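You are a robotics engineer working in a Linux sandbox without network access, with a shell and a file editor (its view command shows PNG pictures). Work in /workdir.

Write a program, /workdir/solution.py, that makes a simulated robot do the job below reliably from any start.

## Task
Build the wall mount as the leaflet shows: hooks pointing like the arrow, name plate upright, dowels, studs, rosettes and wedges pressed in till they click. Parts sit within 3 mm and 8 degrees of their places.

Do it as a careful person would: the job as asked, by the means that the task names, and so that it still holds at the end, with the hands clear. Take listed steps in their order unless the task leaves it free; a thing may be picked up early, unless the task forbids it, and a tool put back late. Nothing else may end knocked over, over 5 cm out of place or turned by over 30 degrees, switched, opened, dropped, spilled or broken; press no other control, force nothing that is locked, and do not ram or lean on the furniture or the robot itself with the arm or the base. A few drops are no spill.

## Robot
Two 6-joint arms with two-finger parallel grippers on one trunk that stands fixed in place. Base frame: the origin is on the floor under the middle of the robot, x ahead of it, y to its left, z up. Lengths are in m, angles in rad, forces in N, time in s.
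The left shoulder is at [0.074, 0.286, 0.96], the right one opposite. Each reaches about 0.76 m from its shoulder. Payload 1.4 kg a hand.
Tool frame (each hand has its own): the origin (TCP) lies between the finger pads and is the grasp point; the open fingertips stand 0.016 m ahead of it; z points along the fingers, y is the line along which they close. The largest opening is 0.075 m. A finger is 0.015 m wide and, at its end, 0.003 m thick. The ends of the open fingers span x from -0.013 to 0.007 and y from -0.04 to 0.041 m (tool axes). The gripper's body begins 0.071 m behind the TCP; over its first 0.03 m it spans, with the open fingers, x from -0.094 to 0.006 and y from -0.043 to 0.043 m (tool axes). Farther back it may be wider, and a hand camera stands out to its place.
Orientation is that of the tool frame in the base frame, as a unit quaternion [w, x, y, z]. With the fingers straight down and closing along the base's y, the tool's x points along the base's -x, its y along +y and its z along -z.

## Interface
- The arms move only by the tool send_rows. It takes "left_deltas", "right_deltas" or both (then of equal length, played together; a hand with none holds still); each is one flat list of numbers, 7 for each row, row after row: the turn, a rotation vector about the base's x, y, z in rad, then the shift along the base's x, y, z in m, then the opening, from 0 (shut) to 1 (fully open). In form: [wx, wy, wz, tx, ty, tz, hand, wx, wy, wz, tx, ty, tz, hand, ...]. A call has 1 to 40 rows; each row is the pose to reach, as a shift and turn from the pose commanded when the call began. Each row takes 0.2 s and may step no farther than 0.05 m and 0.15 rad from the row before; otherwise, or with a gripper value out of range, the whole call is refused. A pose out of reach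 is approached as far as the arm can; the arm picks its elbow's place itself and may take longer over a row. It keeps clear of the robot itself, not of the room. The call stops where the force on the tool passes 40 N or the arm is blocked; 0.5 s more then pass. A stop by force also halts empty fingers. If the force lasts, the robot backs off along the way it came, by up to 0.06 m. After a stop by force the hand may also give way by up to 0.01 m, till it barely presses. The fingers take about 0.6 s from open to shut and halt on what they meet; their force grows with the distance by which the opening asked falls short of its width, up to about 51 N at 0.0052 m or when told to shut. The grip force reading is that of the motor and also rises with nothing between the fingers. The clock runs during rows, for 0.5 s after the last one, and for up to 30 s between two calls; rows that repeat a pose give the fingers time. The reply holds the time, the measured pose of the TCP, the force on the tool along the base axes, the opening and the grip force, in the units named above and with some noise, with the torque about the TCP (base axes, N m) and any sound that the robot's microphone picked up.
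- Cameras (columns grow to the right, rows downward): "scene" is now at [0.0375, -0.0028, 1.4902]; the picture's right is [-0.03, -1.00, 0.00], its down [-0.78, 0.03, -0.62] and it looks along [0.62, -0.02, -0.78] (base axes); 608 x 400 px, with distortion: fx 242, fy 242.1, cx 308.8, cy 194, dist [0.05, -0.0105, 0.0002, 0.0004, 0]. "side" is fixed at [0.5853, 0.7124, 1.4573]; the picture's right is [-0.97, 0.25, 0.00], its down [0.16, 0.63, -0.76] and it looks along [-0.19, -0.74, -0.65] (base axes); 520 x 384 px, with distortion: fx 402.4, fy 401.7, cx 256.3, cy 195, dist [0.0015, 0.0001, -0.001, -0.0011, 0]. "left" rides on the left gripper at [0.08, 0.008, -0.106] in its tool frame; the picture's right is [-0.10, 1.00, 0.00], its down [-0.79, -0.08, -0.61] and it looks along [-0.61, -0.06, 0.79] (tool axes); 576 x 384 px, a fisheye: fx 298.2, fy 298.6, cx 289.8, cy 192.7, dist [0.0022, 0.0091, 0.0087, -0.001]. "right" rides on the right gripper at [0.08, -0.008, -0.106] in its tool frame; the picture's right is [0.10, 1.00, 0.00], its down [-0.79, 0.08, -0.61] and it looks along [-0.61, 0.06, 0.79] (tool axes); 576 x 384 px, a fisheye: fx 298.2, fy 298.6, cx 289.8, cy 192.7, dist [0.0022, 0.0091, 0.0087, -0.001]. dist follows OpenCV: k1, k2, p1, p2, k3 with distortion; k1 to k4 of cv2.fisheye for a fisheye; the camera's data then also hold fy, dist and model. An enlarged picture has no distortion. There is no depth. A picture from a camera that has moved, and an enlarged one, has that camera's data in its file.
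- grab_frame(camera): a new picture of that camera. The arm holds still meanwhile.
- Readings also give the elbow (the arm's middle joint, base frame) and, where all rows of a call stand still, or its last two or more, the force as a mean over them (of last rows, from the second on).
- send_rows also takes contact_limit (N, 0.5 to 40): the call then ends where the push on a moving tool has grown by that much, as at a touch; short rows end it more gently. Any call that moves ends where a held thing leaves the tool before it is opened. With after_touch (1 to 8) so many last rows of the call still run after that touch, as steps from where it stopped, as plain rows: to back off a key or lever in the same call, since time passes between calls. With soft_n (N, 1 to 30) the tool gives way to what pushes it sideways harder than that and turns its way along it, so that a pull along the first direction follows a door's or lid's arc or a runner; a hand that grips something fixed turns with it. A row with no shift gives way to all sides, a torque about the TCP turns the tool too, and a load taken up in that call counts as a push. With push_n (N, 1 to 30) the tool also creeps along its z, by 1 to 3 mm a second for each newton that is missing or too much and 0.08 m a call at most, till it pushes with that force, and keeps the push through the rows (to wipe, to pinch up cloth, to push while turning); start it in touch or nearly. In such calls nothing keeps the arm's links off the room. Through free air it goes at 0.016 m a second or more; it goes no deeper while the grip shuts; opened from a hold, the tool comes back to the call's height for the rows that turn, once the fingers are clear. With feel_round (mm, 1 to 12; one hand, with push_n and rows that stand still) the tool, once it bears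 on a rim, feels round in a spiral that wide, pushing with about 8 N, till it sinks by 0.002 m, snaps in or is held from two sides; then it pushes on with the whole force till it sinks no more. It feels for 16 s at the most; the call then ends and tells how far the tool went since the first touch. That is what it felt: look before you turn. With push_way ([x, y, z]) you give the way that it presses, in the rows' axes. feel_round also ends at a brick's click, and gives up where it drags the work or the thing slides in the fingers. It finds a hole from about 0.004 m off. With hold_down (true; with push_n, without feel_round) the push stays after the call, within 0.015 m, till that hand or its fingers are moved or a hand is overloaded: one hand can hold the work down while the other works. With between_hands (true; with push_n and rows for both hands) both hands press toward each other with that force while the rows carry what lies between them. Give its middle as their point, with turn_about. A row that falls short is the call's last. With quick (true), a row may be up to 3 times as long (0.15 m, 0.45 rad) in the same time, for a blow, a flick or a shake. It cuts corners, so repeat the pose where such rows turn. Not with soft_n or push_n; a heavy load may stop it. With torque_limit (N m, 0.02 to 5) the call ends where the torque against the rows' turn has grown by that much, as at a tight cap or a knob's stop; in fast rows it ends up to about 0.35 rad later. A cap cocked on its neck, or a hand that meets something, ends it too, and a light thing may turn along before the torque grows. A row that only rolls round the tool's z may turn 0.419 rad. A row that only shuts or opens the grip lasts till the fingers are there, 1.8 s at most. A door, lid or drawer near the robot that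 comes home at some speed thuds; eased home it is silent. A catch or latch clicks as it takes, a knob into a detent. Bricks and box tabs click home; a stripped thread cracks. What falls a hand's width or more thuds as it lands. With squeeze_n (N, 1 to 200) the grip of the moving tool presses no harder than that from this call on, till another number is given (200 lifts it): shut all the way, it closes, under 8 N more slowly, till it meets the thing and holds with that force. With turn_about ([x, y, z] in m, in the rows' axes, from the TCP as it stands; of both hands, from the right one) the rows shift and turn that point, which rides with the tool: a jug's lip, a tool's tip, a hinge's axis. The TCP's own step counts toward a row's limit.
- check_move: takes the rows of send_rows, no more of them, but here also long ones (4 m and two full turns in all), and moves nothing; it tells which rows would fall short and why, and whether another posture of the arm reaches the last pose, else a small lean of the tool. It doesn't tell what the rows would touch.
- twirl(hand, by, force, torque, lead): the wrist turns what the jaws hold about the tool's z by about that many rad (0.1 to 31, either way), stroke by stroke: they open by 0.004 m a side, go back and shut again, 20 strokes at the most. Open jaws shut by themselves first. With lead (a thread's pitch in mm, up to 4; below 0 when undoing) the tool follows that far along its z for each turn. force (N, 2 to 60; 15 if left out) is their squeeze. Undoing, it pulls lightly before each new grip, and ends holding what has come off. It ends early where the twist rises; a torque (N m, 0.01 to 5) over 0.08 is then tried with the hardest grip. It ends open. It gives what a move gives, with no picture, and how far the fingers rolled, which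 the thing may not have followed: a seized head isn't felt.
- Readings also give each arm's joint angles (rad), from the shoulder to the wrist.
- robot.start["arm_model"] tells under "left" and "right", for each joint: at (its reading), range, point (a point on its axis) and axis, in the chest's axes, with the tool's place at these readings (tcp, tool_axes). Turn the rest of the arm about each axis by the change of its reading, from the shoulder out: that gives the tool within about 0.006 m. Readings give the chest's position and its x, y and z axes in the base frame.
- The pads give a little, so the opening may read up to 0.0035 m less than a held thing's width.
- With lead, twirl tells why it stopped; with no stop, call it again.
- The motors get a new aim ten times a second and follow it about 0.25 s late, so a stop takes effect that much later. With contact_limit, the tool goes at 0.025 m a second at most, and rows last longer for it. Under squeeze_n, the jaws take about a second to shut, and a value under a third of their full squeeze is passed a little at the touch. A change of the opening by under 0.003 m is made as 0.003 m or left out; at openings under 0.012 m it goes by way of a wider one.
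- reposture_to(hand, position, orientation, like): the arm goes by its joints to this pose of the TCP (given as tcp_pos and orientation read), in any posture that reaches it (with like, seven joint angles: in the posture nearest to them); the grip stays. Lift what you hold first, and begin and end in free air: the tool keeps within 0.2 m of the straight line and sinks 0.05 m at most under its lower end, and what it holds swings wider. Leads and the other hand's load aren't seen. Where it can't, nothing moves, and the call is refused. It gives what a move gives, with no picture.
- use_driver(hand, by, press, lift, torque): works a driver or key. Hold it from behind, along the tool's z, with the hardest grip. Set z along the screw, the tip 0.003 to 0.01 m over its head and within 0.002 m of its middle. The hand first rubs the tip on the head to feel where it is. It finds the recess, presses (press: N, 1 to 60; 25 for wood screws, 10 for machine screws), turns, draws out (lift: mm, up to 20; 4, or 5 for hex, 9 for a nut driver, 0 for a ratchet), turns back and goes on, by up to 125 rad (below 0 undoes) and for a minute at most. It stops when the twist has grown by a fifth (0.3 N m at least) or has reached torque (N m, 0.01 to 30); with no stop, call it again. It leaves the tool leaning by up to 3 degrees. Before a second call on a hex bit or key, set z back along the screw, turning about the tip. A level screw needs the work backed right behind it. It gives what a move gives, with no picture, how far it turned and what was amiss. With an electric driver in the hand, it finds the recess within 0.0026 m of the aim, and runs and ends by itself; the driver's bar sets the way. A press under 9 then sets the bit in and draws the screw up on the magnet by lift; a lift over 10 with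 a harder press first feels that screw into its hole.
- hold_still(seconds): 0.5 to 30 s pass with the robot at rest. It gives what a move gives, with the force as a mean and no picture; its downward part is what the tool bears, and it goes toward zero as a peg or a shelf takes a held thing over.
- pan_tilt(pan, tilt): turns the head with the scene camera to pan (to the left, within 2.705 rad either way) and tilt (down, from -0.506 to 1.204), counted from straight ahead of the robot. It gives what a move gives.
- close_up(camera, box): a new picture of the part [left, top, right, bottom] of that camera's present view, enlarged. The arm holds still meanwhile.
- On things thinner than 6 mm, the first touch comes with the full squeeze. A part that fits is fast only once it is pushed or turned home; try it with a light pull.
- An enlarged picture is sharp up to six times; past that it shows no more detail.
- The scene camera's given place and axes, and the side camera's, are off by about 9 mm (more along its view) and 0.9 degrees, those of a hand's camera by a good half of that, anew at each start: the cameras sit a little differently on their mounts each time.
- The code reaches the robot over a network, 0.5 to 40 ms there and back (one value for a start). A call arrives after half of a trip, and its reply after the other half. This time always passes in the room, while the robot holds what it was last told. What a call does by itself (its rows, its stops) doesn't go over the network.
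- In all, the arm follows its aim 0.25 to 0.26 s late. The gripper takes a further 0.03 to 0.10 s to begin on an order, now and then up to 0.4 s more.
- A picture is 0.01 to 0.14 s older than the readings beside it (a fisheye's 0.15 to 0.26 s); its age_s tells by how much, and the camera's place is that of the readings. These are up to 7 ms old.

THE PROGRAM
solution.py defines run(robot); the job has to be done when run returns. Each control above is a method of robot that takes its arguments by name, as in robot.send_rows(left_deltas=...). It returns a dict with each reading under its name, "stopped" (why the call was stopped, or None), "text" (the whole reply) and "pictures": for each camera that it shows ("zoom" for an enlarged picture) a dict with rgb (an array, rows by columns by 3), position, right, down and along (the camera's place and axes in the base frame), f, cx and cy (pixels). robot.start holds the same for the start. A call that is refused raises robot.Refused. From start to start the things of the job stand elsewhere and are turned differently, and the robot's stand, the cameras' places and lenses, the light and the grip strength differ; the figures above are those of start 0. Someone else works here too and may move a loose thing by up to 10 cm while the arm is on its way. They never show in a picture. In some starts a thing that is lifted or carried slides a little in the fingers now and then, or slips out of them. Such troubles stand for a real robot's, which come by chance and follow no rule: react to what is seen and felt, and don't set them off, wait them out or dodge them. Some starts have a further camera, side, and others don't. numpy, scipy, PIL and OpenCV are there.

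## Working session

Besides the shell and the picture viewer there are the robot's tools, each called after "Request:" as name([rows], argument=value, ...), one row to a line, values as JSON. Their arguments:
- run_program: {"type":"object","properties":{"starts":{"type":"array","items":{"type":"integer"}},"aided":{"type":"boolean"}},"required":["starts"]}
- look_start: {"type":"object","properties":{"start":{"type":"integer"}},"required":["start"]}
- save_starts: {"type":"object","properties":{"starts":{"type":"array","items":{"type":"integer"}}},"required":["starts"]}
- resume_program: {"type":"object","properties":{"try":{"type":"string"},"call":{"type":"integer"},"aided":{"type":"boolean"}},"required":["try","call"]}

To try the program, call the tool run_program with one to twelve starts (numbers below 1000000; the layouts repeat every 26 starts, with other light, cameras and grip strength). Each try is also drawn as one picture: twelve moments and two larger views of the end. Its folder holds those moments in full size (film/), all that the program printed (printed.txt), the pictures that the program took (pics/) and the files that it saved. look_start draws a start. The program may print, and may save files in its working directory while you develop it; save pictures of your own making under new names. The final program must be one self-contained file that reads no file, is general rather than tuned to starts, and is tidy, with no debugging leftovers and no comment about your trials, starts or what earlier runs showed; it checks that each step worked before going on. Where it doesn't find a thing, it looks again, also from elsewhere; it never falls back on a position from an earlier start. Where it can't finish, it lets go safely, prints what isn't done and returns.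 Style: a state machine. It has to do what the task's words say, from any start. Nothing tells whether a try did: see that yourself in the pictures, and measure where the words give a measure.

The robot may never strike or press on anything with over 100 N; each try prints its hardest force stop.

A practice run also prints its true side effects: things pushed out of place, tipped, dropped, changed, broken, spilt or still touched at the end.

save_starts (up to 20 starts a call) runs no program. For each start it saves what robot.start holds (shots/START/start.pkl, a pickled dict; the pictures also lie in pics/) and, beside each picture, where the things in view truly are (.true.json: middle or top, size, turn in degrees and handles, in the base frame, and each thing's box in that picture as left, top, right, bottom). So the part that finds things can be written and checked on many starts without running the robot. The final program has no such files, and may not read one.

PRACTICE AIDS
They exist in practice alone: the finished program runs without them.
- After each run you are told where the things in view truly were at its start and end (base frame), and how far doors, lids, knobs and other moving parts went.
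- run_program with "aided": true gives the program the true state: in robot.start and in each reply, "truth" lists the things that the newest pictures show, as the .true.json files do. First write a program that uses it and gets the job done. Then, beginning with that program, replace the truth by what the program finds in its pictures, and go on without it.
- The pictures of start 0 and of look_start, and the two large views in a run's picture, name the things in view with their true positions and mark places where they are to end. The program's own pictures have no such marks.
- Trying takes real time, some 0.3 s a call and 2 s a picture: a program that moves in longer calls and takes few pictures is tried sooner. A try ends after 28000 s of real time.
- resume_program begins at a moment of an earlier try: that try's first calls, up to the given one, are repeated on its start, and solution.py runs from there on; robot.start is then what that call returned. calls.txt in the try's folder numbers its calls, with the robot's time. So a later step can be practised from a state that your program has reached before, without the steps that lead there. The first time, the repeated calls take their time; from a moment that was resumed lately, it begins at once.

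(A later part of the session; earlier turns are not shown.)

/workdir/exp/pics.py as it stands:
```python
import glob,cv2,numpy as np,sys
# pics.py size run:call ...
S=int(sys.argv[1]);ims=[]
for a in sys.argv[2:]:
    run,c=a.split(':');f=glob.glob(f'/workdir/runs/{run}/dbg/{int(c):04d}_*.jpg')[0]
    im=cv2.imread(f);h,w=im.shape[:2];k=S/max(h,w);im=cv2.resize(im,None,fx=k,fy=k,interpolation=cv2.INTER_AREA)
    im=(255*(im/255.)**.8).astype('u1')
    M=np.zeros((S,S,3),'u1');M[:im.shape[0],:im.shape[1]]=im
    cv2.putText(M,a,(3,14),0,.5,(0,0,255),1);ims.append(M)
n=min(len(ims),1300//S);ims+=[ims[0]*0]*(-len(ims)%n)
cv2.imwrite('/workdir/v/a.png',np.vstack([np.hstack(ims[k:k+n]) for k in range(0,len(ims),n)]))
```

Request:
run_program(starts=[260,261,262,267,271,274,275,282])

```text
start 260: the program ran to its end; ended at 1289 s after 801 calls; force stops 0; side effects: none; picture: runs/036_start260/film.png
truly, at the start (base frame, m): walnut batten middle [0.518, 0.193, 0.758], turned -90.0 degrees; pine hook middle [0.358, 0.364, 0.786], turned -55.0 degrees; pine hook middle [0.497, 0.325, 0.786], turned -58.0 degrees; walnut batten middle [0.518, -0.297, 0.758], turned -90.0 degrees; pine hook middle [0.364, 0.168, 0.786], turned -72.0 degrees; pine hook middle [0.59, 0.335, 0.786], turned 18.0 degrees; name plate middle [0.374, -0.039, 0.755], turned 25.0 degrees; maple dowel middle [0.45, -0.339, 0.768], turned -96.0 degrees; maple dowel middle [0.344, -0.1, 0.768], turned -69.0 degrees; maple dowel middle [0.666, -0.447, 0.757], turned -142.0 degrees; maple dowel middle [0.592, -0.398, 0.768], turned -117.0 degrees; red wedge middle [0.393, -0.43, 0.769], turned -90.0 degrees; red wedge middle [0.463, -0.43, 0.769], turned -90.0 degrees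; red wedge middle [0.533, -0.43, 0.769], turned -90.0 degrees; red wedge middle [0.603, -0.43, 0.769], turned -90.0 degrees; brass stud middle [0.552, 0.329, 0.766], turned -36.0 degrees
truly, at the end (base frame, m): walnut batten middle [0.539, 0.023, 0.777], turned -90.0 degrees; pine hook middle [0.592, 0.022, 0.805], turned -90.0 degrees; pine hook middle [0.51, 0.023, 0.805], turned -90.0 degrees; walnut batten middle [0.538, -0.127, 0.777], turned -90.0 degrees; pine hook middle [0.591, -0.127, 0.805], turned -90.0 degrees; pine hook middle [0.509, -0.127, 0.805], turned -90.0 degrees; name plate middle [0.538, -0.052, 0.774], turned -89.0 degrees; maple dowel middle [0.46, -0.127, 0.774], turned 174.0 degrees; maple dowel middle [0.618, 0.023, 0.774], turned -68.0 degrees; maple dowel middle [0.618, -0.127, 0.774], turned -175.0 degrees; maple dowel middle [0.46, 0.023, 0.774], turned 78.0 degrees; red wedge middle [0.485, 0.023, 0.788], turned -90.0 degrees; red wedge middle [0.485, -0.127, 0.788], turned -90.0 degrees; red wedge middle [0.567, -0.127, 0.788], turned -90.0 degrees; red wedge middle [0.567, 0.023, 0.788], turned -89.0 degrees; brass stud middle [0.539, -0.021, 0.775], turned -81.0 degrees
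Done. said 0 calls 800 2150 s

start 261: the program ran to its end; ended at 1339 s after 843 calls; force stops 0; side effects: none; picture: runs/036_start261/film.png
truly, at the start (base frame, m): walnut batten middle [0.468, 0.243, 0.758], turned -90.0 degrees; pine hook middle [0.356, 0.462, 0.749], turned -156.0 degrees; pine hook middle [0.605, 0.39, 0.786], turned -104.0 degrees; walnut batten middle [0.588, -0.431, 0.755], turned -90.0 degrees; pine hook middle [0.499, 0.464, 0.749], turned -119.0 degrees; pine hook middle [0.447, 0.307, 0.786], turned 127.0 degrees; name plate middle [0.318, 0.015, 0.755], turned 178.0 degrees; maple dowel middle [0.296, -0.398, 0.768], turned -154.0 degrees; maple dowel middle [0.353, -0.194, 0.768], turned -40.0 degrees; maple dowel middle [0.458, -0.287, 0.768], turned 77.0 degrees; maple dowel middle [0.54, -0.22, 0.768], turned 66.0 degrees; red wedge middle [0.343, -0.38, 0.769], turned -90.0 degrees; red wedge middle [0.413, -0.38, 0.769], turned -90.0 degrees; red wedge middle [0.483, -0.38, 0.769], turned -90.0 degrees; red wedge middle [0.553, -0.38, 0.769], turned -90.0 degrees; brass stud middle [0.354, -0.114, 0.766], turned 135.0 degrees
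truly, at the end (base frame, m): walnut batten middle [0.487, 0.072, 0.777], turned -90.0 degrees; pine hook middle [0.458, 0.073, 0.805], turned -90.0 degrees; pine hook middle [0.54, -0.078, 0.805], turned -90.0 degrees; walnut batten middle [0.487, -0.077, 0.777], turned -90.0 degrees; pine hook middle [0.458, -0.077, 0.805], turned -90.0 degrees; pine hook middle [0.54, 0.072, 0.805], turned -90.0 degrees; name plate middle [0.488, -0.002, 0.774], turned -91.0 degrees; maple dowel middle [0.409, -0.077, 0.774], turned 132.0 degrees; maple dowel middle [0.567, 0.073, 0.774], turned -41.0 degrees; maple dowel middle [0.409, 0.073, 0.774], turned 32.0 degrees; maple dowel middle [0.567, -0.077, 0.774], turned -126.0 degrees; red wedge middle [0.517, -0.077, 0.788], turned -90.0 degrees; red wedge middle [0.434, 0.073, 0.788], turned -90.0 degrees; red wedge middle [0.435, -0.077, 0.788], turned -90.0 degrees; red wedge middle [0.516, 0.073, 0.788], turned -90.0 degrees; brass stud middle [0.488, -0.033, 0.775], turned -15.0 degrees
Done. said 0 calls 842 2201 s

start 262: the program ran to its end; ended at 1382 s after 853 calls; force stops 0; side effects: none; picture: runs/036_start262/film.png
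truly, at the start (base frame, m): walnut batten middle [0.518, 0.293, 0.758], turned -90.0 degrees; pine hook middle [0.347, 0.14, 0.786], turned -9.0 degrees; pine hook middle [0.346, 0.397, 0.786], turned 159.0 degrees; walnut batten middle [0.518, -0.197, 0.758], turned -90.0 degrees; pine hook middle [0.533, 0.512, 0.749], turned 164.0 degrees; pine hook middle [0.622, 0.449, 0.786], turned 107.0 degrees; name plate middle [0.34, 0.307, 0.755], turned -77.0 degrees; maple dowel middle [0.367, -0.312, 0.768], turned 35.0 degrees; maple dowel middle [0.536, -0.241, 0.768], turned -66.0 degrees; maple dowel middle [0.319, -0.365, 0.746], turned 91.0 degrees; maple dowel middle [0.679, -0.205, 0.757], turned -10.0 degrees; red wedge middle [0.393, -0.33, 0.769], turned -90.0 degrees; red wedge middle [0.463, -0.33, 0.769], turned -90.0 degrees; red wedge middle [0.533, -0.33, 0.769], turned -90.0 degrees; red wedge middle [0.603, -0.33, 0.769], turned -90.0 degrees; brass stud middle [0.475, 0.374, 0.766], turned 107.0 degrees
truly, at the end (base frame, m): walnut batten middle [0.538, 0.122, 0.777], turned -90.0 degrees; pine hook middle [0.591, -0.028, 0.805], turned -91.0 degrees; pine hook middle [0.591, 0.122, 0.805], turned -91.0 degrees; walnut batten middle [0.538, -0.027, 0.777], turned -90.0 degrees; pine hook middle [0.509, -0.027, 0.805], turned -90.0 degrees; pine hook middle [0.509, 0.122, 0.805], turned -90.0 degrees; name plate middle [0.538, 0.048, 0.774], turned -90.0 degrees; maple dowel middle [0.617, 0.123, 0.774], turned 96.0 degrees; maple dowel middle [0.459, -0.027, 0.774], turned 129.0 degrees; maple dowel middle [0.459, 0.123, 0.774], turned -64.0 degrees; maple dowel middle [0.617, -0.027, 0.774], turned 4.0 degrees; red wedge middle [0.485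, -0.027, 0.788], turned -90.0 degrees; red wedge middle [0.485, 0.123, 0.788], turned -90.0 degrees; red wedge middle [0.567, 0.123, 0.788], turned 89.0 degrees; red wedge middle [0.567, -0.027, 0.788], turned -91.0 degrees; brass stud middle [0.538, 0.017, 0.775], turned -87.0 degrees
Done. said 4 calls 852 2311 s

start 267: the program ran to its end; ended at 1746 s after 1062 calls; force stops 0; side effects: none; picture: runs/036_start267/film.png
truly, at the start (base frame, m): walnut batten middle [0.518, 0.193, 0.758], turned -90.0 degrees; pine hook middle [0.36, 0.366, 0.786], turned 106.0 degrees; pine hook middle [0.645, 0.323, 0.786], turned -14.0 degrees; walnut batten middle [0.518, -0.297, 0.758], turned -90.0 degrees; pine hook middle [0.476, 0.282, 0.786], turned 155.0 degrees; pine hook middle [0.591, 0.311, 0.786], turned -31.0 degrees; name plate middle [0.38, -0.08, 0.755], turned 127.0 degrees; maple dowel middle [0.352, -0.26, 0.768], turned -99.0 degrees; maple dowel middle [0.352, -0.307, 0.768], turned 8.0 degrees; maple dowel middle [0.414, -0.49, 0.746], turned -5.0 degrees; maple dowel middle [0.63, -0.276, 0.768], turned 0.0 degrees; red wedge middle [0.393, -0.43, 0.769], turned -90.0 degrees; red wedge middle [0.463, -0.43, 0.769], turned -90.0 degrees; red wedge middle [0.533, -0.43, 0.769], turned -90.0 degrees; red wedge middle [0.603, -0.43, 0.769], turned -90.0 degrees; brass stud middle [0.395, 0.182, 0.766], turned -126.0 degrees
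truly, at the end (base frame, m): walnut batten middle [0.538, 0.023, 0.777], turned -90.0 degrees; pine hook middle [0.591, 0.023, 0.805], turned -90.0 degrees; pine hook middle [0.509, -0.128, 0.805], turned -90.0 degrees; walnut batten middle [0.538, -0.128, 0.777], turned -90.0 degrees; pine hook middle [0.509, 0.023, 0.805], turned -90.0 degrees; pine hook middle [0.591, -0.127, 0.805], turned -90.0 degrees; name plate middle [0.539, -0.052, 0.774], turned -90.0 degrees; maple dowel middle [0.618, 0.023, 0.774], turned -83.0 degrees; maple dowel middle [0.46, -0.127, 0.774], turned -23.0 degrees; maple dowel middle [0.46, 0.023, 0.774], turned 159.0 degrees; maple dowel middle [0.618, -0.127, 0.774], turned 16.0 degrees; red wedge middle [0.486, 0.023, 0.788], turned -90.0 degrees; red wedge middle [0.486, -0.127, 0.788], turned -90.0 degrees; red wedge middle [0.568, 0.023, 0.788], turned -91.0 degrees; red wedge middle [0.568, -0.127, 0.788], turned -90.0 degrees; brass stud middle [0.539, -0.021, 0.775], turned -51.0 degrees
Done. said 7 calls 1061 2904 s

start 271: the program ran to its end; ended at 1369 s after 827 calls; force stops 0; side effects: none; picture: runs/036_start271/film.png
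truly, at the start (base frame, m): walnut batten middle [0.518, 0.193, 0.758], turned -90.0 degrees; pine hook middle [0.415, 0.14, 0.786], turned -178.0 degrees; pine hook middle [0.509, 0.286, 0.786], turned 5.0 degrees; walnut batten middle [0.518, -0.297, 0.758], turned -90.0 degrees; pine hook middle [0.603, 0.328, 0.786], turned -70.0 degrees; pine hook middle [0.377, 0.243, 0.786], turned -22.0 degrees; name plate middle [0.36, -0.104, 0.755], turned -154.0 degrees; maple dowel middle [0.34, -0.387, 0.768], turned -166.0 degrees; maple dowel middle [0.378, -0.283, 0.768], turned -44.0 degrees; maple dowel middle [0.634, -0.413, 0.768], turned -27.0 degrees; maple dowel middle [0.642, -0.329, 0.768], turned 5.0 degrees; red wedge middle [0.393, -0.43, 0.769], turned -90.0 degrees; red wedge middle [0.463, -0.43, 0.769], turned -90.0 degrees; red wedge middle [0.533, -0.43, 0.769], turned -90.0 degrees; red wedge middle [0.603, -0.43, 0.769], turned -90.0 degrees; brass stud middle [0.388, 0.183, 0.766], turned 153.0 degrees
truly, at the end (base frame, m): walnut batten middle [0.539, 0.022, 0.777], turned -90.0 degrees; pine hook middle [0.509, -0.128, 0.805], turned -90.0 degrees; pine hook middle [0.592, 0.022, 0.805], turned -90.0 degrees; walnut batten middle [0.538, -0.128, 0.777], turned -90.0 degrees; pine hook middle [0.51, 0.022, 0.805], turned -90.0 degrees; pine hook middle [0.591, -0.127, 0.805], turned -90.0 degrees; name plate middle [0.538, -0.053, 0.774], turned -90.0 degrees; maple dowel middle [0.617, -0.128, 0.774], turned -92.0 degrees; maple dowel middle [0.618, 0.022, 0.774], turned -90.0 degrees; maple dowel middle [0.459, -0.127, 0.774], turned -72.0 degrees; maple dowel middle [0.46, 0.023, 0.774], turned -41.0 degrees; red wedge middle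 [0.486, 0.023, 0.788], turned -90.0 degrees; red wedge middle [0.485, -0.127, 0.788], turned -90.0 degrees; red wedge middle [0.567, -0.128, 0.788], turned -90.0 degrees; red wedge middle [0.568, 0.022, 0.788], turned -90.0 degrees; brass stud middle [0.539, -0.022, 0.775], turned 123.0 degrees
Done. said 1 calls 826 2270 s

start 274: the program ran to its end; ended at 1383 s after 835 calls; force stops 0; side effects: none; picture: runs/036_start274/film.png
truly, at the start (base frame, m): walnut batten middle [0.468, 0.293, 0.758], turned -90.0 degrees; pine hook middle [0.457, 0.4, 0.786], turned 138.0 degrees; pine hook middle [0.402, 0.401, 0.786], turned -25.0 degrees; walnut batten middle [0.468, -0.197, 0.758], turned -90.0 degrees; pine hook middle [0.316, 0.342, 0.786], turned -14.0 degrees; pine hook middle [0.332, 0.247, 0.786], turned 76.0 degrees; name plate middle [0.279, -0.033, 0.751], turned 90.0 degrees; maple dowel middle [0.451, -0.243, 0.768], turned -154.0 degrees; maple dowel middle [0.39, -0.243, 0.768], turned -105.0 degrees; maple dowel middle [0.314, -0.337, 0.768], turned -31.0 degrees; maple dowel middle [0.636, -0.225, 0.757], turned -172.0 degrees; red wedge middle [0.343, -0.33, 0.769], turned -90.0 degrees; red wedge middle [0.413, -0.33, 0.769], turned -90.0 degrees; red wedge middle [0.483, -0.33, 0.769], turned -90.0 degrees; red wedge middle [0.553, -0.33, 0.769], turned -90.0 degrees; brass stud middle [0.369, 0.057, 0.766], turned -156.0 degrees
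truly, at the end (base frame, m): walnut batten middle [0.488, 0.123, 0.777], turned -90.0 degrees; pine hook middle [0.458, -0.027, 0.805], turned -90.0 degrees; pine hook middle [0.459, 0.124, 0.805], turned -90.0 degrees; walnut batten middle [0.487, -0.027, 0.777], turned -91.0 degrees; pine hook middle [0.54, -0.028, 0.805], turned -91.0 degrees; pine hook middle [0.541, 0.123, 0.805], turned -90.0 degrees; name plate middle [0.487, 0.048, 0.774], turned -90.0 degrees; maple dowel middle [0.409, 0.123, 0.774], turned 87.0 degrees; maple dowel middle [0.567, 0.123, 0.774], turned -114.0 degrees; maple dowel middle [0.408, -0.027, 0.774], turned -168.0 degrees; maple dowel middle [0.566, -0.027, 0.774], turned -173.0 degrees; red wedge middle [0.517, 0.123, 0.788], turned 90.0 degrees; red wedge middle [0.435, 0.123, 0.788], turned -90.0 degrees; red wedge middle [0.434, -0.027, 0.788], turned -90.0 degrees; red wedge middle [0.516, -0.027, 0.788], turned -91.0 degrees; brass stud middle [0.488, 0.079, 0.775], turned 99.0 degrees
Done. said 3 calls 834 2334 s

start 275: the program ran to its end; ended at 1253 s after 794 calls; force stops 0; side effects: none; picture: runs/036_start275/film.png
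truly, at the start (base frame, m): walnut batten middle [0.468, 0.243, 0.758], turned -90.0 degrees; pine hook middle [0.606, 0.344, 0.786], turned -162.0 degrees; pine hook middle [0.394, 0.409, 0.786], turned 92.0 degrees; walnut batten middle [0.468, -0.247, 0.758], turned -90.0 degrees; pine hook middle [0.336, 0.213, 0.786], turned -118.0 degrees; pine hook middle [0.438, 0.339, 0.786], turned 16.0 degrees; name plate middle [0.332, 0.045, 0.755], turned -174.0 degrees; maple dowel middle [0.279, -0.233, 0.757], turned -40.0 degrees; maple dowel middle [0.337, -0.123, 0.768], turned 108.0 degrees; maple dowel middle [0.301, -0.408, 0.768], turned 38.0 degrees; maple dowel middle [0.595, -0.258, 0.768], turned 132.0 degrees; red wedge middle [0.343, -0.38, 0.769], turned -90.0 degrees; red wedge middle [0.413, -0.38, 0.769], turned -90.0 degrees; red wedge middle [0.483, -0.38, 0.769], turned -90.0 degrees; red wedge middle [0.553, -0.38, 0.769], turned -90.0 degrees; brass stud middle [0.299, 0.167, 0.766], turned -133.0 degrees
truly, at the end (base frame, m): walnut batten middle [0.487, 0.072, 0.777], turned -90.0 degrees; pine hook middle [0.459, -0.077, 0.805], turned -90.0 degrees; pine hook middle [0.459, 0.072, 0.805], turned -90.0 degrees; walnut batten middle [0.488, -0.077, 0.777], turned -90.0 degrees; pine hook middle [0.54, 0.072, 0.805], turned -90.0 degrees; pine hook middle [0.541, -0.077, 0.805], turned -90.0 degrees; name plate middle [0.488, -0.003, 0.774], turned -90.0 degrees; maple dowel middle [0.409, -0.078, 0.774], turned -40.0 degrees; maple dowel middle [0.567, 0.073, 0.774], turned -161.0 degrees; maple dowel middle [0.567, -0.077, 0.774], turned -143.0 degrees; maple dowel middle [0.409, 0.072, 0.774], turned 177.0 degrees; red wedge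 middle [0.517, -0.078, 0.788], turned -90.0 degrees; red wedge middle [0.435, 0.072, 0.788], turned -90.0 degrees; red wedge middle [0.435, -0.078, 0.788], turned -90.0 degrees; red wedge middle [0.517, 0.072, 0.788], turned -90.0 degrees; brass stud middle [0.488, 0.028, 0.775], turned 78.0 degrees
Done. said 1 calls 793 2121 s

start 282: the program ran to its end; ended at 1290 s after 815 calls; force stops 0; side effects: none; picture: runs/036_start282/film.png
truly, at the start (base frame, m): walnut batten middle [0.518, 0.243, 0.758], turned -90.0 degrees; pine hook middle [0.366, 0.366, 0.786], turned 138.0 degrees; pine hook middle [0.461, 0.343, 0.786], turned 97.0 degrees; walnut batten middle [0.518, -0.247, 0.758], turned -90.0 degrees; pine hook middle [0.653, 0.381, 0.786], turned -16.0 degrees; pine hook middle [0.516, 0.348, 0.786], turned 81.0 degrees; name plate middle [0.355, -0.033, 0.755], turned -106.0 degrees; maple dowel middle [0.405, -0.238, 0.768], turned 16.0 degrees; maple dowel middle [0.369, -0.358, 0.768], turned 43.0 degrees; maple dowel middle [0.343, -0.266, 0.768], turned -26.0 degrees; maple dowel middle [0.669, -0.235, 0.757], turned -32.0 degrees; red wedge middle [0.393, -0.38, 0.769], turned -90.0 degrees; red wedge middle [0.463, -0.38, 0.769], turned -90.0 degrees; red wedge middle [0.533, -0.38, 0.769], turned -90.0 degrees; red wedge middle [0.603, -0.38, 0.769], turned -90.0 degrees; brass stud middle [0.401, 0.258, 0.766], turned -106.0 degrees
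truly, at the end (base frame, m): walnut batten middle [0.538, 0.073, 0.777], turned -90.0 degrees; pine hook middle [0.591, -0.077, 0.805], turned -90.0 degrees; pine hook middle [0.51, 0.072, 0.805], turned -90.0 degrees; walnut batten middle [0.538, -0.078, 0.777], turned -90.0 degrees; pine hook middle [0.509, -0.078, 0.805], turned -90.0 degrees; pine hook middle [0.592, 0.073, 0.805], turned -89.0 degrees; name plate middle [0.539, -0.002, 0.774], turned -90.0 degrees; maple dowel middle [0.46, -0.078, 0.774], turned 16.0 degrees; maple dowel middle [0.46, 0.072, 0.774], turned 88.0 degrees; maple dowel middle [0.617, 0.073, 0.774], turned -26.0 degrees; maple dowel middle [0.618, -0.077, 0.774], turned -32.0 degrees; red wedge middle [0.485, 0.072, 0.788], turned -89.0 degrees; red wedge middle [0.486, -0.078, 0.788], turned -89.0 degrees; red wedge middle [0.567, 0.073, 0.788], turned 90.0 degrees; red wedge middle [0.568, -0.077, 0.788], turned -89.0 degrees; brass stud middle [0.539, 0.029, 0.775], turned 75.0 degrees
Done. said 0 calls 814 2227 s
```

```bash
cd /workdir && for r in runs/036_*; do echo "$r snaps $(grep -o 'heard: snap' $r/log.txt | wc -l) other sounds: $(grep -o 'heard: [a-z]*' $r/log.txt | grep -v snap | tr '\n' ' ') blocked $(grep -c BLOCKED $r/log.txt) final: $(grep '   final' $r/log.txt | grep -E 'rosette|stud' | cut -c10-70 | tr '\n' ';' | cut -c1-260)"; grep -nE "SAY|CRASH" $r/log.txt | grep -v Done; done
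```

```text
runs/036_start260 snaps 12 other sounds:  blocked 1 final: stud [0.1 0.1 0.7 | 0.3 0.2 0.0] 0.773;rosette [-0.5 -0.2 1.5 | 0.2 -0.5 -0.0] 0.853;stud [-0.2 -0.3 0.8 | -0.3 0.5 0.0] 0.81;rosette [-0.1 0.2 1.4 | 0.0 -0.1 -0.0] 0.941;
runs/036_start261 snaps 12 other sounds:  blocked 0 final: stud [0.2 0.1 -0.2 | 0.2 0.2 0.0] 0.782;rosette [-0.6 -0.3 1.2 | -0.1 0.0 -0.0] 0.927;stud [0.0 0.1 0.0 | 0.2 0.3 0.0] 0.793;rosette [-0.6 0.1 1.1 | 0.0 0.2 -0.0] 0.941;
runs/036_start262 snaps 12 other sounds:  blocked 0 final: stud [-0.2 0.1 0.2 | 0.3 0.3 -0.0] 0.789;rosette [-0.9 -0.3 1.2 | -0.1 0.0 -0.0] 0.896;stud [0.1 -0.2 0.4 | 0.0 0.2 0.0] 0.797;rosette [-0.6 -0.1 1.6 | -0.1 -0.4 -0.0] 0.844;
605:SAY carry: the left hand did not get through: stopped in row 6 (left hand): the held thing left the tool; the commanded pose is now the measured one
609:SAY The batten has left the fingers.
1538:SAY grasp: the fingers met something beside the hook
1543:SAY survey: the right hand did not get through: it fell short
runs/036_start267 snaps 12 other sounds:  blocked 6 final: stud [0.1 0.0 0.8 | 0.2 0.2 -0.0] 0.765;rosette [-0.4 -0.3 1.5 | 0.1 -0.2 -0.0] 0.856;stud [0.2 -0.1 0.3 | 0.1 0.4 0.0] 0.811;rosette [-0.4 0.1 1.3 | 0.1 0.2 -0.0] 0.919;
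454:SAY The dowel is not where it was taken to be.
479:SAY The dowel is not where it was taken to be.
515:SAY The dowel is not where it was taken to be.
556:SAY grasp: the fingers did not shut on the dowel as planned
604:SAY approach: the dowel has moved
667:SAY grasp: the fingers did not shut on the dowel as planned
951:SAY The batten is not where it was taken to be.
runs/036_start271 snaps 12 other sounds:  blocked 2 final: stud [-0.3 -0.3 0.9 | 0.2 0.5 0.0] 0.678;rosette [-0.3 -0.6 1.5 | -0.0 -0.3 -0.0] 0.854;stud [-0.1 -0.4 0.5 | -0.3 0.3 0.0] 0.808;rosette [-0.9 0.2 1.7 | 0.0 0.1 -0.0] 0.934;
1078:SAY The rosette is not where it was taken to be.
runs/036_start274 snaps 12 other sounds:  blocked 0 final: stud [-0.0 -0.0 0.1 | 0.0 0.3 -0.0] 0.833;rosette [-0.4 -0.3 1.3 | -0.3 0.2 -0.0] 0.921;stud [-0.2 0.1 0.0 | 0.0 0.2 0.0] 0.814;rosette [-1.2 0.2 1.3 | -0.1 0.0 -0.0] 0.941;
621:SAY The plate is not where it was taken to be.
646:SAY The plate is not where it was taken to be.
679:SAY The plate is not where it was taken to be.
runs/036_start275 snaps 12 other sounds:  blocked 0 final: stud [0.1 -0.0 -0.1 | 0.1 0.1 0.0] 0.86;rosette [-0.8 -0.3 1.1 | -0.1 -0.1 -0.0] 0.939;stud [-0.1 -0.2 0.6 | -0.1 0.5 0.0] 0.766;rosette [-0.5 0.3 1.8 | 0.2 0.3 -0.0] 0.925;
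738:SAY The stud is not where it was taken to be.
runs/036_start282 snaps 12 other sounds:  blocked 2 final: stud [-0.1 -0.0 0.7 | 0.4 0.6 0.0] 0.779;rosette [-0.4 -0.4 1.3 | 0.3 -0.3 -0.0] 0.85;stud [-0.2 -0.5 0.8 | -0.3 0.5 0.0] 0.823;rosette [-0.3 -0.1 1.5 | -0.0 -0.2 -0.0] 0.888;
```

```bash
cd /workdir && sed -n 1510,1560p runs/036_start262/log.txt | grep -v "lag\|^confirm" | cut -c1-210; echo ------; sed -n 395,700p runs/036_start267/log.txt | grep -E "^refit|^found|^plan|SAY|^==|^route|^release|^held|BLOCKED" | cut -c1-180
```

```text
  #608 close_up scene
  #609 grab_frame scene
tray at [-0.0 0.0 -0.0 | 0.0 0.0 0.0] 0.784
== PLAN None 1610 s, cpu 220, 479 MB
route hook 2.036 [(1, [-38.0, -75.0, 19.0], 1.0)]
plan right 2.036 width 40.0 ('-25/-30', 7.0, array([-128.8, -205.1,    9.9])) ('+65/90', 7.0, array([-37.6, -75. ,  19. ])) grip [  8.    -12.385  61.017]
== APPROACH hook 1610 s, cpu 220, 479 MB
  #610 t980 right 20  at [ -87.1 -255.1   93.9] F [-0.7, 0.3, -1.2] gap 54.2/0
  #611 grab_frame right
look right False 450 0.902 [1.9 0.4 -0.9 | -0.2 -0.4 0.1]
  #612 close_up right
refit hook [-0.3 0.1 -0.6 | -0.1 -0.8 0.3] 0.78 at [-129.1 -205.     9.3]
  #613 t984 right 8 {'contact_limit': 20} at [ -59.6 -248.6   41.1] F [-3.2, -0.2, 0.8] gap 54.2/0
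  #614 t987 right 9 {'contact_limit': 15} at [ -62.9 -246.5   39.9] F [0.1, 1.0, -1.5] gap 54.2/0
  #615 t989 right 9 {'contact_limit': 15} at [ -79.  -248.4   48.1] F [1.5, 1.1, -0.9] gap 54.2/0
  #616 grab_frame right
look right False 375 0.859 [0.5 -0.7 -0.8 | -0.1 -0.0 -0.1]
  #617 close_up right
refit hook [0.3 0.1 -0.5 | -0.2 -0.4 -0.0] 0.779 at [-128.8 -204.9    8.8]
== GRASP hook 1627 s, cpu 221, 479 MB
  #618 t992 right 10 {'contact_limit': 15} at [-107.2 -244.    38.1] F [2.4, -1.0, 1.5] gap 54.2/0
  #619 t996 right 17 {'contact_limit': 15} at [ -97.  -241.7   35. ] F [-4.5, -0.1, 5.8] gap 53.9/0
SAY grasp: the fingers met something beside the hook
== RECOVER hook 1645 s, cpu 221, 479 MB
== SURVEY hook 1645 s, cpu 221, 479 MB
  #620 t1001 right 21  at [-316.3 -465.5  272. ] F [0.7, 0.7, 0.6] gap 54.2/0
SAY survey: the right hand did not get through: it fell short
== RECOVER None 1651 s, cpu 221, 479 MB
== SURVEY None 1651 s, cpu 221, 479 MB
  #621 t1003 right 7  at [-332.8 -468.1  286.8] F [0.5, 0.5, -0.3] gap 54.2/0
  #622 close_up scene
  #623 close_up scene
  #624 close_up scene
  #625 close_up scene
  #626 grab_frame scene
tray at [-0.0 0.0 -0.0 | 0.0 0.0 0.0] 0.783
    hook [1.23]
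found hook 1.234 [ -94.1 -224.5    9.6] [ 0.87 -0.49 -0.  ] -119.499
== PLAN None 1660 s, cpu 225, 479 MB
== EXAMINE hook 1660 s, cpu 225, 479 MB
examine right +0/-0 [ -79.067 -224.496   84.589]
  #627 t1012 right 22  at [ -79.7 -225.7   85.6] F [0.2, 0.5, 0.2] gap 75.1/0
------
held [-0.0 0.0 0.0 | -0.0 0.0 -0.0] 0.857 0.982 still at [-78.5 -75.   21.9] axis [ 0.  -0.1]
== ENTER dowel 439 s, cpu 63, 453 MB
held [0.1 -0.0 0.0 | 0.0 0.1 0.0] 0.852 0.97 still at [-78.7 -75.3  11.9] axis [ 0.1 -0.3]
== PUSH dowel 448 s, cpu 64, 453 MB
== RELEASE dowel 457 s, cpu 64, 453 MB
== SURVEY dowel 459 s, cpu 64, 453 MB
== PLAN None 469 s, cpu 67, 463 MB
route dowel 1.109 [(1, [-79.0, 75.0, 6.0], 1.0)]
plan right 1.109 width 12.0 ('+5/-10', 7.0, array([-124. , -436.4,   -9. ])) ('-20/-60', 7.0, array([-79.,  75.,   6.])) grip [ 4.702 -0.    32.995]
== APPROACH dowel 470 s, cpu 68, 463 MB
refit dowel [-5.3 -17.5 11.1 | -76.3 94.5 56.3] 0.7 at [-129.3 -453.9    2.2]
== PLAN dowel 482 s, cpu 73, 463 MB
route dowel 4.874 [(1, [-79.0, 75.0, 15.0], 1.0)]
route dowel 4.519 [(1, [-106.0, 184.0, 0.0], 1.0), (0, [-79.0, 75.0, 6.0], 1.0)]
plan right 4.519 width 12.0 ('+43/-95', 2.5, array([-129.3, -453.9,    2.2])) ('-45/165', 7.0, array([-106.,  184.,    0.])) grip [ 8.485  0.    30.071]
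== APPROACH dowel 511 s, cpu 93, 463 MB
refit dowel [4.2 -0.2 -6.5 | -4.7 0.4 -1.4] 0.764 at [-125.1 -454.2   -4.3]
== PLAN dowel 536 s, cpu 98, 463 MB
route dowel 4.828 [(1, [-164.0, -233.0, 6.0], 0.0), (1, [-79.0, 75.0, 6.0], 1.0)]
plan right 4.828 width 12.0 ('+3/-96', 7.0, array([-121.6, -420.4,   -5.1])) ('+0/60', 4.5, array([-164.5, -232.7,    6. ])) grip [-12.5   0.   14.5]
== APPROACH dowel 546 s, cpu 106, 463 MB
refit dowel [-0.7 0.2 -0.0 | 0.2 -0.0 0.6] 0.492 at [-122.3 -420.2   -5.1]
SAY The dowel is not where it was taken to be.
found dowel 0.552 [-122.6 -431.7    5.9] [-0.03 -0.42  0.91] -94.535
== PLAN dowel 565 s, cpu 113, 463 MB
route dowel 1.304 [(1, [-79.0, 75.0, 6.0], 1.0)]
plan right 1.304 width 12.0 ('-0/-94', 7.0, array([-122.1, -424.5,   -9.5])) ('+25/-30', 7.0, array([-79.,  75.,   6.])) grip [-3.742  0.    33.392]
== APPROACH dowel 566 s, cpu 113, 463 MB
refit dowel [-0.5 0.4 2.0 | 2.1 -2.2 -3.1] 0.405 at [-122.6 -424.1   -7.5]
SAY The dowel is not where it was taken to be.
== SURVEY dowel 585 s, cpu 119, 463 MB
found dowel 0.435 [-131.  -432.9    6.4] [-0.41 -0.1   0.91] -166.75
== PLAN None 598 s, cpu 124, 469 MB
== EXAMINE dowel 598 s, cpu 124, 469 MB
== CHECK dowel 603 s, cpu 124, 469 MB
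refit dowel [7.0 6.3 5.7 | -1.2 -19.1 17.2] 0.278 at [-117.  -425.    -3.2]
SAY The dowel is not where it was taken to be.
found dowel 0.652 [-126.7 -448.     6.4] [-0.25 -0.34  0.91] -126.475
== PLAN dowel 613 s, cpu 130, 469 MB
route dowel 1.105 [(1, [-79.0, 75.0, 6.0], 1.0)]
plan right 1.105 width 12.0 ('+5/53', 7.0, array([-122.4, -442.2,   -9. ])) ('-20/-60', 7.0, array([-79.,  75.,   6.])) grip [ 4.702  0.    32.995]
== APPROACH dowel 614 s, cpu 131, 469 MB
refit dowel [-0.2 -2.0 -1.7 | -3.7 -0.3 -1.7] 0.401 at [-122.6 -444.2  -10.7]
refit dowel [1.0 2.0 -0.3 | -9.2 -4.3 -3.4] 0.359 at [-121.6 -442.2  -11. ]
== GRASP dowel 644 s, cpu 140, 469 MB
SAY grasp: the fingers did not shut on the dowel as planned
== RECOVER dowel 652 s, cpu 140, 469 MB
== SURVEY dowel 652 s, cpu 140, 469 MB
== PLAN None 662 s, cpu 143, 472 MB
== EXAMINE dowel 662 s, cpu 143, 472 MB
== CHECK dowel 667 s, cpu 144, 472 MB
refit dowel [-1.9 5.5 0.2 | 9.9 19.3 17.9] 0.384 at [-123.5 -436.8  -10.8]
== PLAN dowel 674 s, cpu 147, 472 MB
route dowel 1.282 [(1, [-79.0, 75.0, 6.0], 1.0)]
plan right 1.282 width 12.0 ('+6/-82', 7.0, array([-123.5, -436.8,   -9.5])) ('+25/-30', 7.0, array([-79.,  75.,   6.])) grip [-3.742  0.    33.392]
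== APPROACH dowel 675 s, cpu 148, 472 MB
refit dowel [1.6 12.8 -0.6 | 11.9 -12.0 -3.5] 0.387 at [-121.9 -424.   -10.1]
== PLAN dowel 686 s, cpu 151, 472 MB
route dowel 1.261 [(1, [-79.0, 75.0, 6.0], 1.0)]
plan right 1.261 width 12.0 ('+12/71', 7.0, array([-121.9, -424. ,  -10.1])) ('-20/-60', 7.0, array([-79.,  75.,   6.])) grip [ 4.702  0.    32.995]
== APPROACH dowel 688 s, cpu 152, 472 MB
refit dowel [1.6 0.6 1.0 | 1.5 -1.6 -0.9] 0.441 at [-120.3 -423.4   -9.1]
refit dowel [-1.8 -4.4 0.5 | -0.6 1.1 0.9] 0.409 at [-122.1 -427.7   -8.6]
SAY approach: the dowel has moved
== RECOVER dowel 716 s, cpu 161, 472 MB
== SURVEY dowel 716 s, cpu 161, 472 MB
== PLAN None 727 s, cpu 164, 472 MB
route dowel 1.397 [(1, [-79.0, 75.0, 6.0], 1.0)]
plan right 1.397 width 12.0 ('-3/-109', 7.0, array([-122.1, -427.7,   -8.6])) ('+30/-30', 7.0, array([-79.,  75.,   6.])) grip [-4.634 -0.    33.026]
== APPROACH dowel 727 s, cpu 164, 472 MB
refit dowel [-0.5 1.6 -1.5 | 3.2 5.1 5.3] 0.403 at [-122.6 -426.2  -10. ]
== PLAN dowel 738 s, cpu 168, 472 MB
route dowel 1.434 [(1, [-79.0, 75.0, 6.0], 1.0)]
plan right 1.434 width 12.0 ('-5/-95', 7.0, array([-122.6, -426.2,   -8.3])) ('+30/-30', 7.0, array([-79.,  75.,   6.])) grip [-4.634  0.    33.026]
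== APPROACH dowel 739 s, cpu 169, 472 MB
refit dowel [0.5 2.9 1.2 | 9.4 -3.9 0.5] 0.436 at [-122.1 -423.2   -7.1]
== PLAN dowel 749 s, cpu 172, 472 MB
route dowel 1.649 [(1, [-79.0, 75.0, 6.0], 1.0)]
plan right 1.649 width 12.0 ('-5/-98', 7.0, array([-122.1, -423.2,   -7.1])) ('+40/-0', 7.0, array([-79.,  75.,   6.])) grip [-5.354 -0.    34.825]
== APPROACH dowel 750 s, cpu 173, 472 MB
refit dowel [-0.1 -0.0 -2.2 | 2.7 -4.3 4.9] 0.415 at [-122.2 -423.2   -9.3]
refit dowel [0.6 -0.1 -0.7 | 0.6 -1.6 -2.9] 0.376 at [-121.6 -423.4  -10. ]
== GRASP dowel 773 s, cpu 182, 472 MB
SAY grasp: the fingers did not shut on the dowel as planned
== RECOVER dowel 784 s, cpu 182, 472 MB
== SURVEY dowel 784 s, cpu 182, 472 MB
found dowel 1.016 [ -95.4 -439.9   -5. ] [0.09 1.   0.  ] 85.062
== PLAN None 795 s, cpu 185, 472 MB
== EXAMINE dowel 795 s, cpu 185, 472 MB
== CHECK dowel 799 s, cpu 185, 472 MB
refit dowel [0.7 -0.6 0.9 | -0.3 -0.9 0.2] 0.722 at [ -96.2 -457.5   -4.1]
== PLAN dowel 803 s, cpu 187, 472 MB
route dowel 4.827 [(1, [-164.0, -233.0, 6.0], 0.0), (1, [-79.0, 75.0, 6.0], 1.0)]
plan right 4.827 width 12.0 ('+5/-95', 7.0, array([ -93.4, -423.6,   -4.2])) ('+5/60', 4.5, array([-164.5, -232.7,    6. ])) grip [-12.235   0.     13.42 ]
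== APPROACH dowel 816 s, cpu 196, 472 MB
refit dowel [-0.5 0.9 -0.1 | 0.8 -0.1 0.0] 0.583 at [ -93.8 -422.7   -4.3]
```

```bash
cd /workdir && ls runs/036_start267/dbg | awk -F_ '$1>=135 && $1<=290' | tr '\n' ' '; python3 exp/pics.py 260 $(ls runs/036_start267/dbg | grep refit | awk -F_ '$1>=150 && $1<=275 {printf "036_start267:%d ",$1}')
```

```text
0141_refit.jpg 0144_refit.jpg 0148_grasp.jpg 0151_held.jpg 0154_held.jpg 0157_held.jpg 0160_held.jpg 0163_held.jpg 0174_refit.jpg 0177_refit.jpg 0180_refit.jpg 0180_stock.jpg 0183_refit.jpg 0183_stock.jpg 0189_stock.jpg 0192_refit.jpg 0192_stock.jpg 0195_refit.jpg 0198_refit.jpg 0211_refit.jpg 0214_refit.jpg 0217_refit.jpg 0220_refit.jpg 0229_refit.jpg 0232_refit.jpg 0235_refit.jpg 0238_refit.jpg 0250_stock.jpg 0253_refit.jpg 0256_refit.jpg 0259_refit.jpg 0265_grasp.jpg 0268_held.jpg 0271_held.jpg 0274_held.jpg 0277_held.jpg 0280_refit.jpg 0289_refit.jpg 
```

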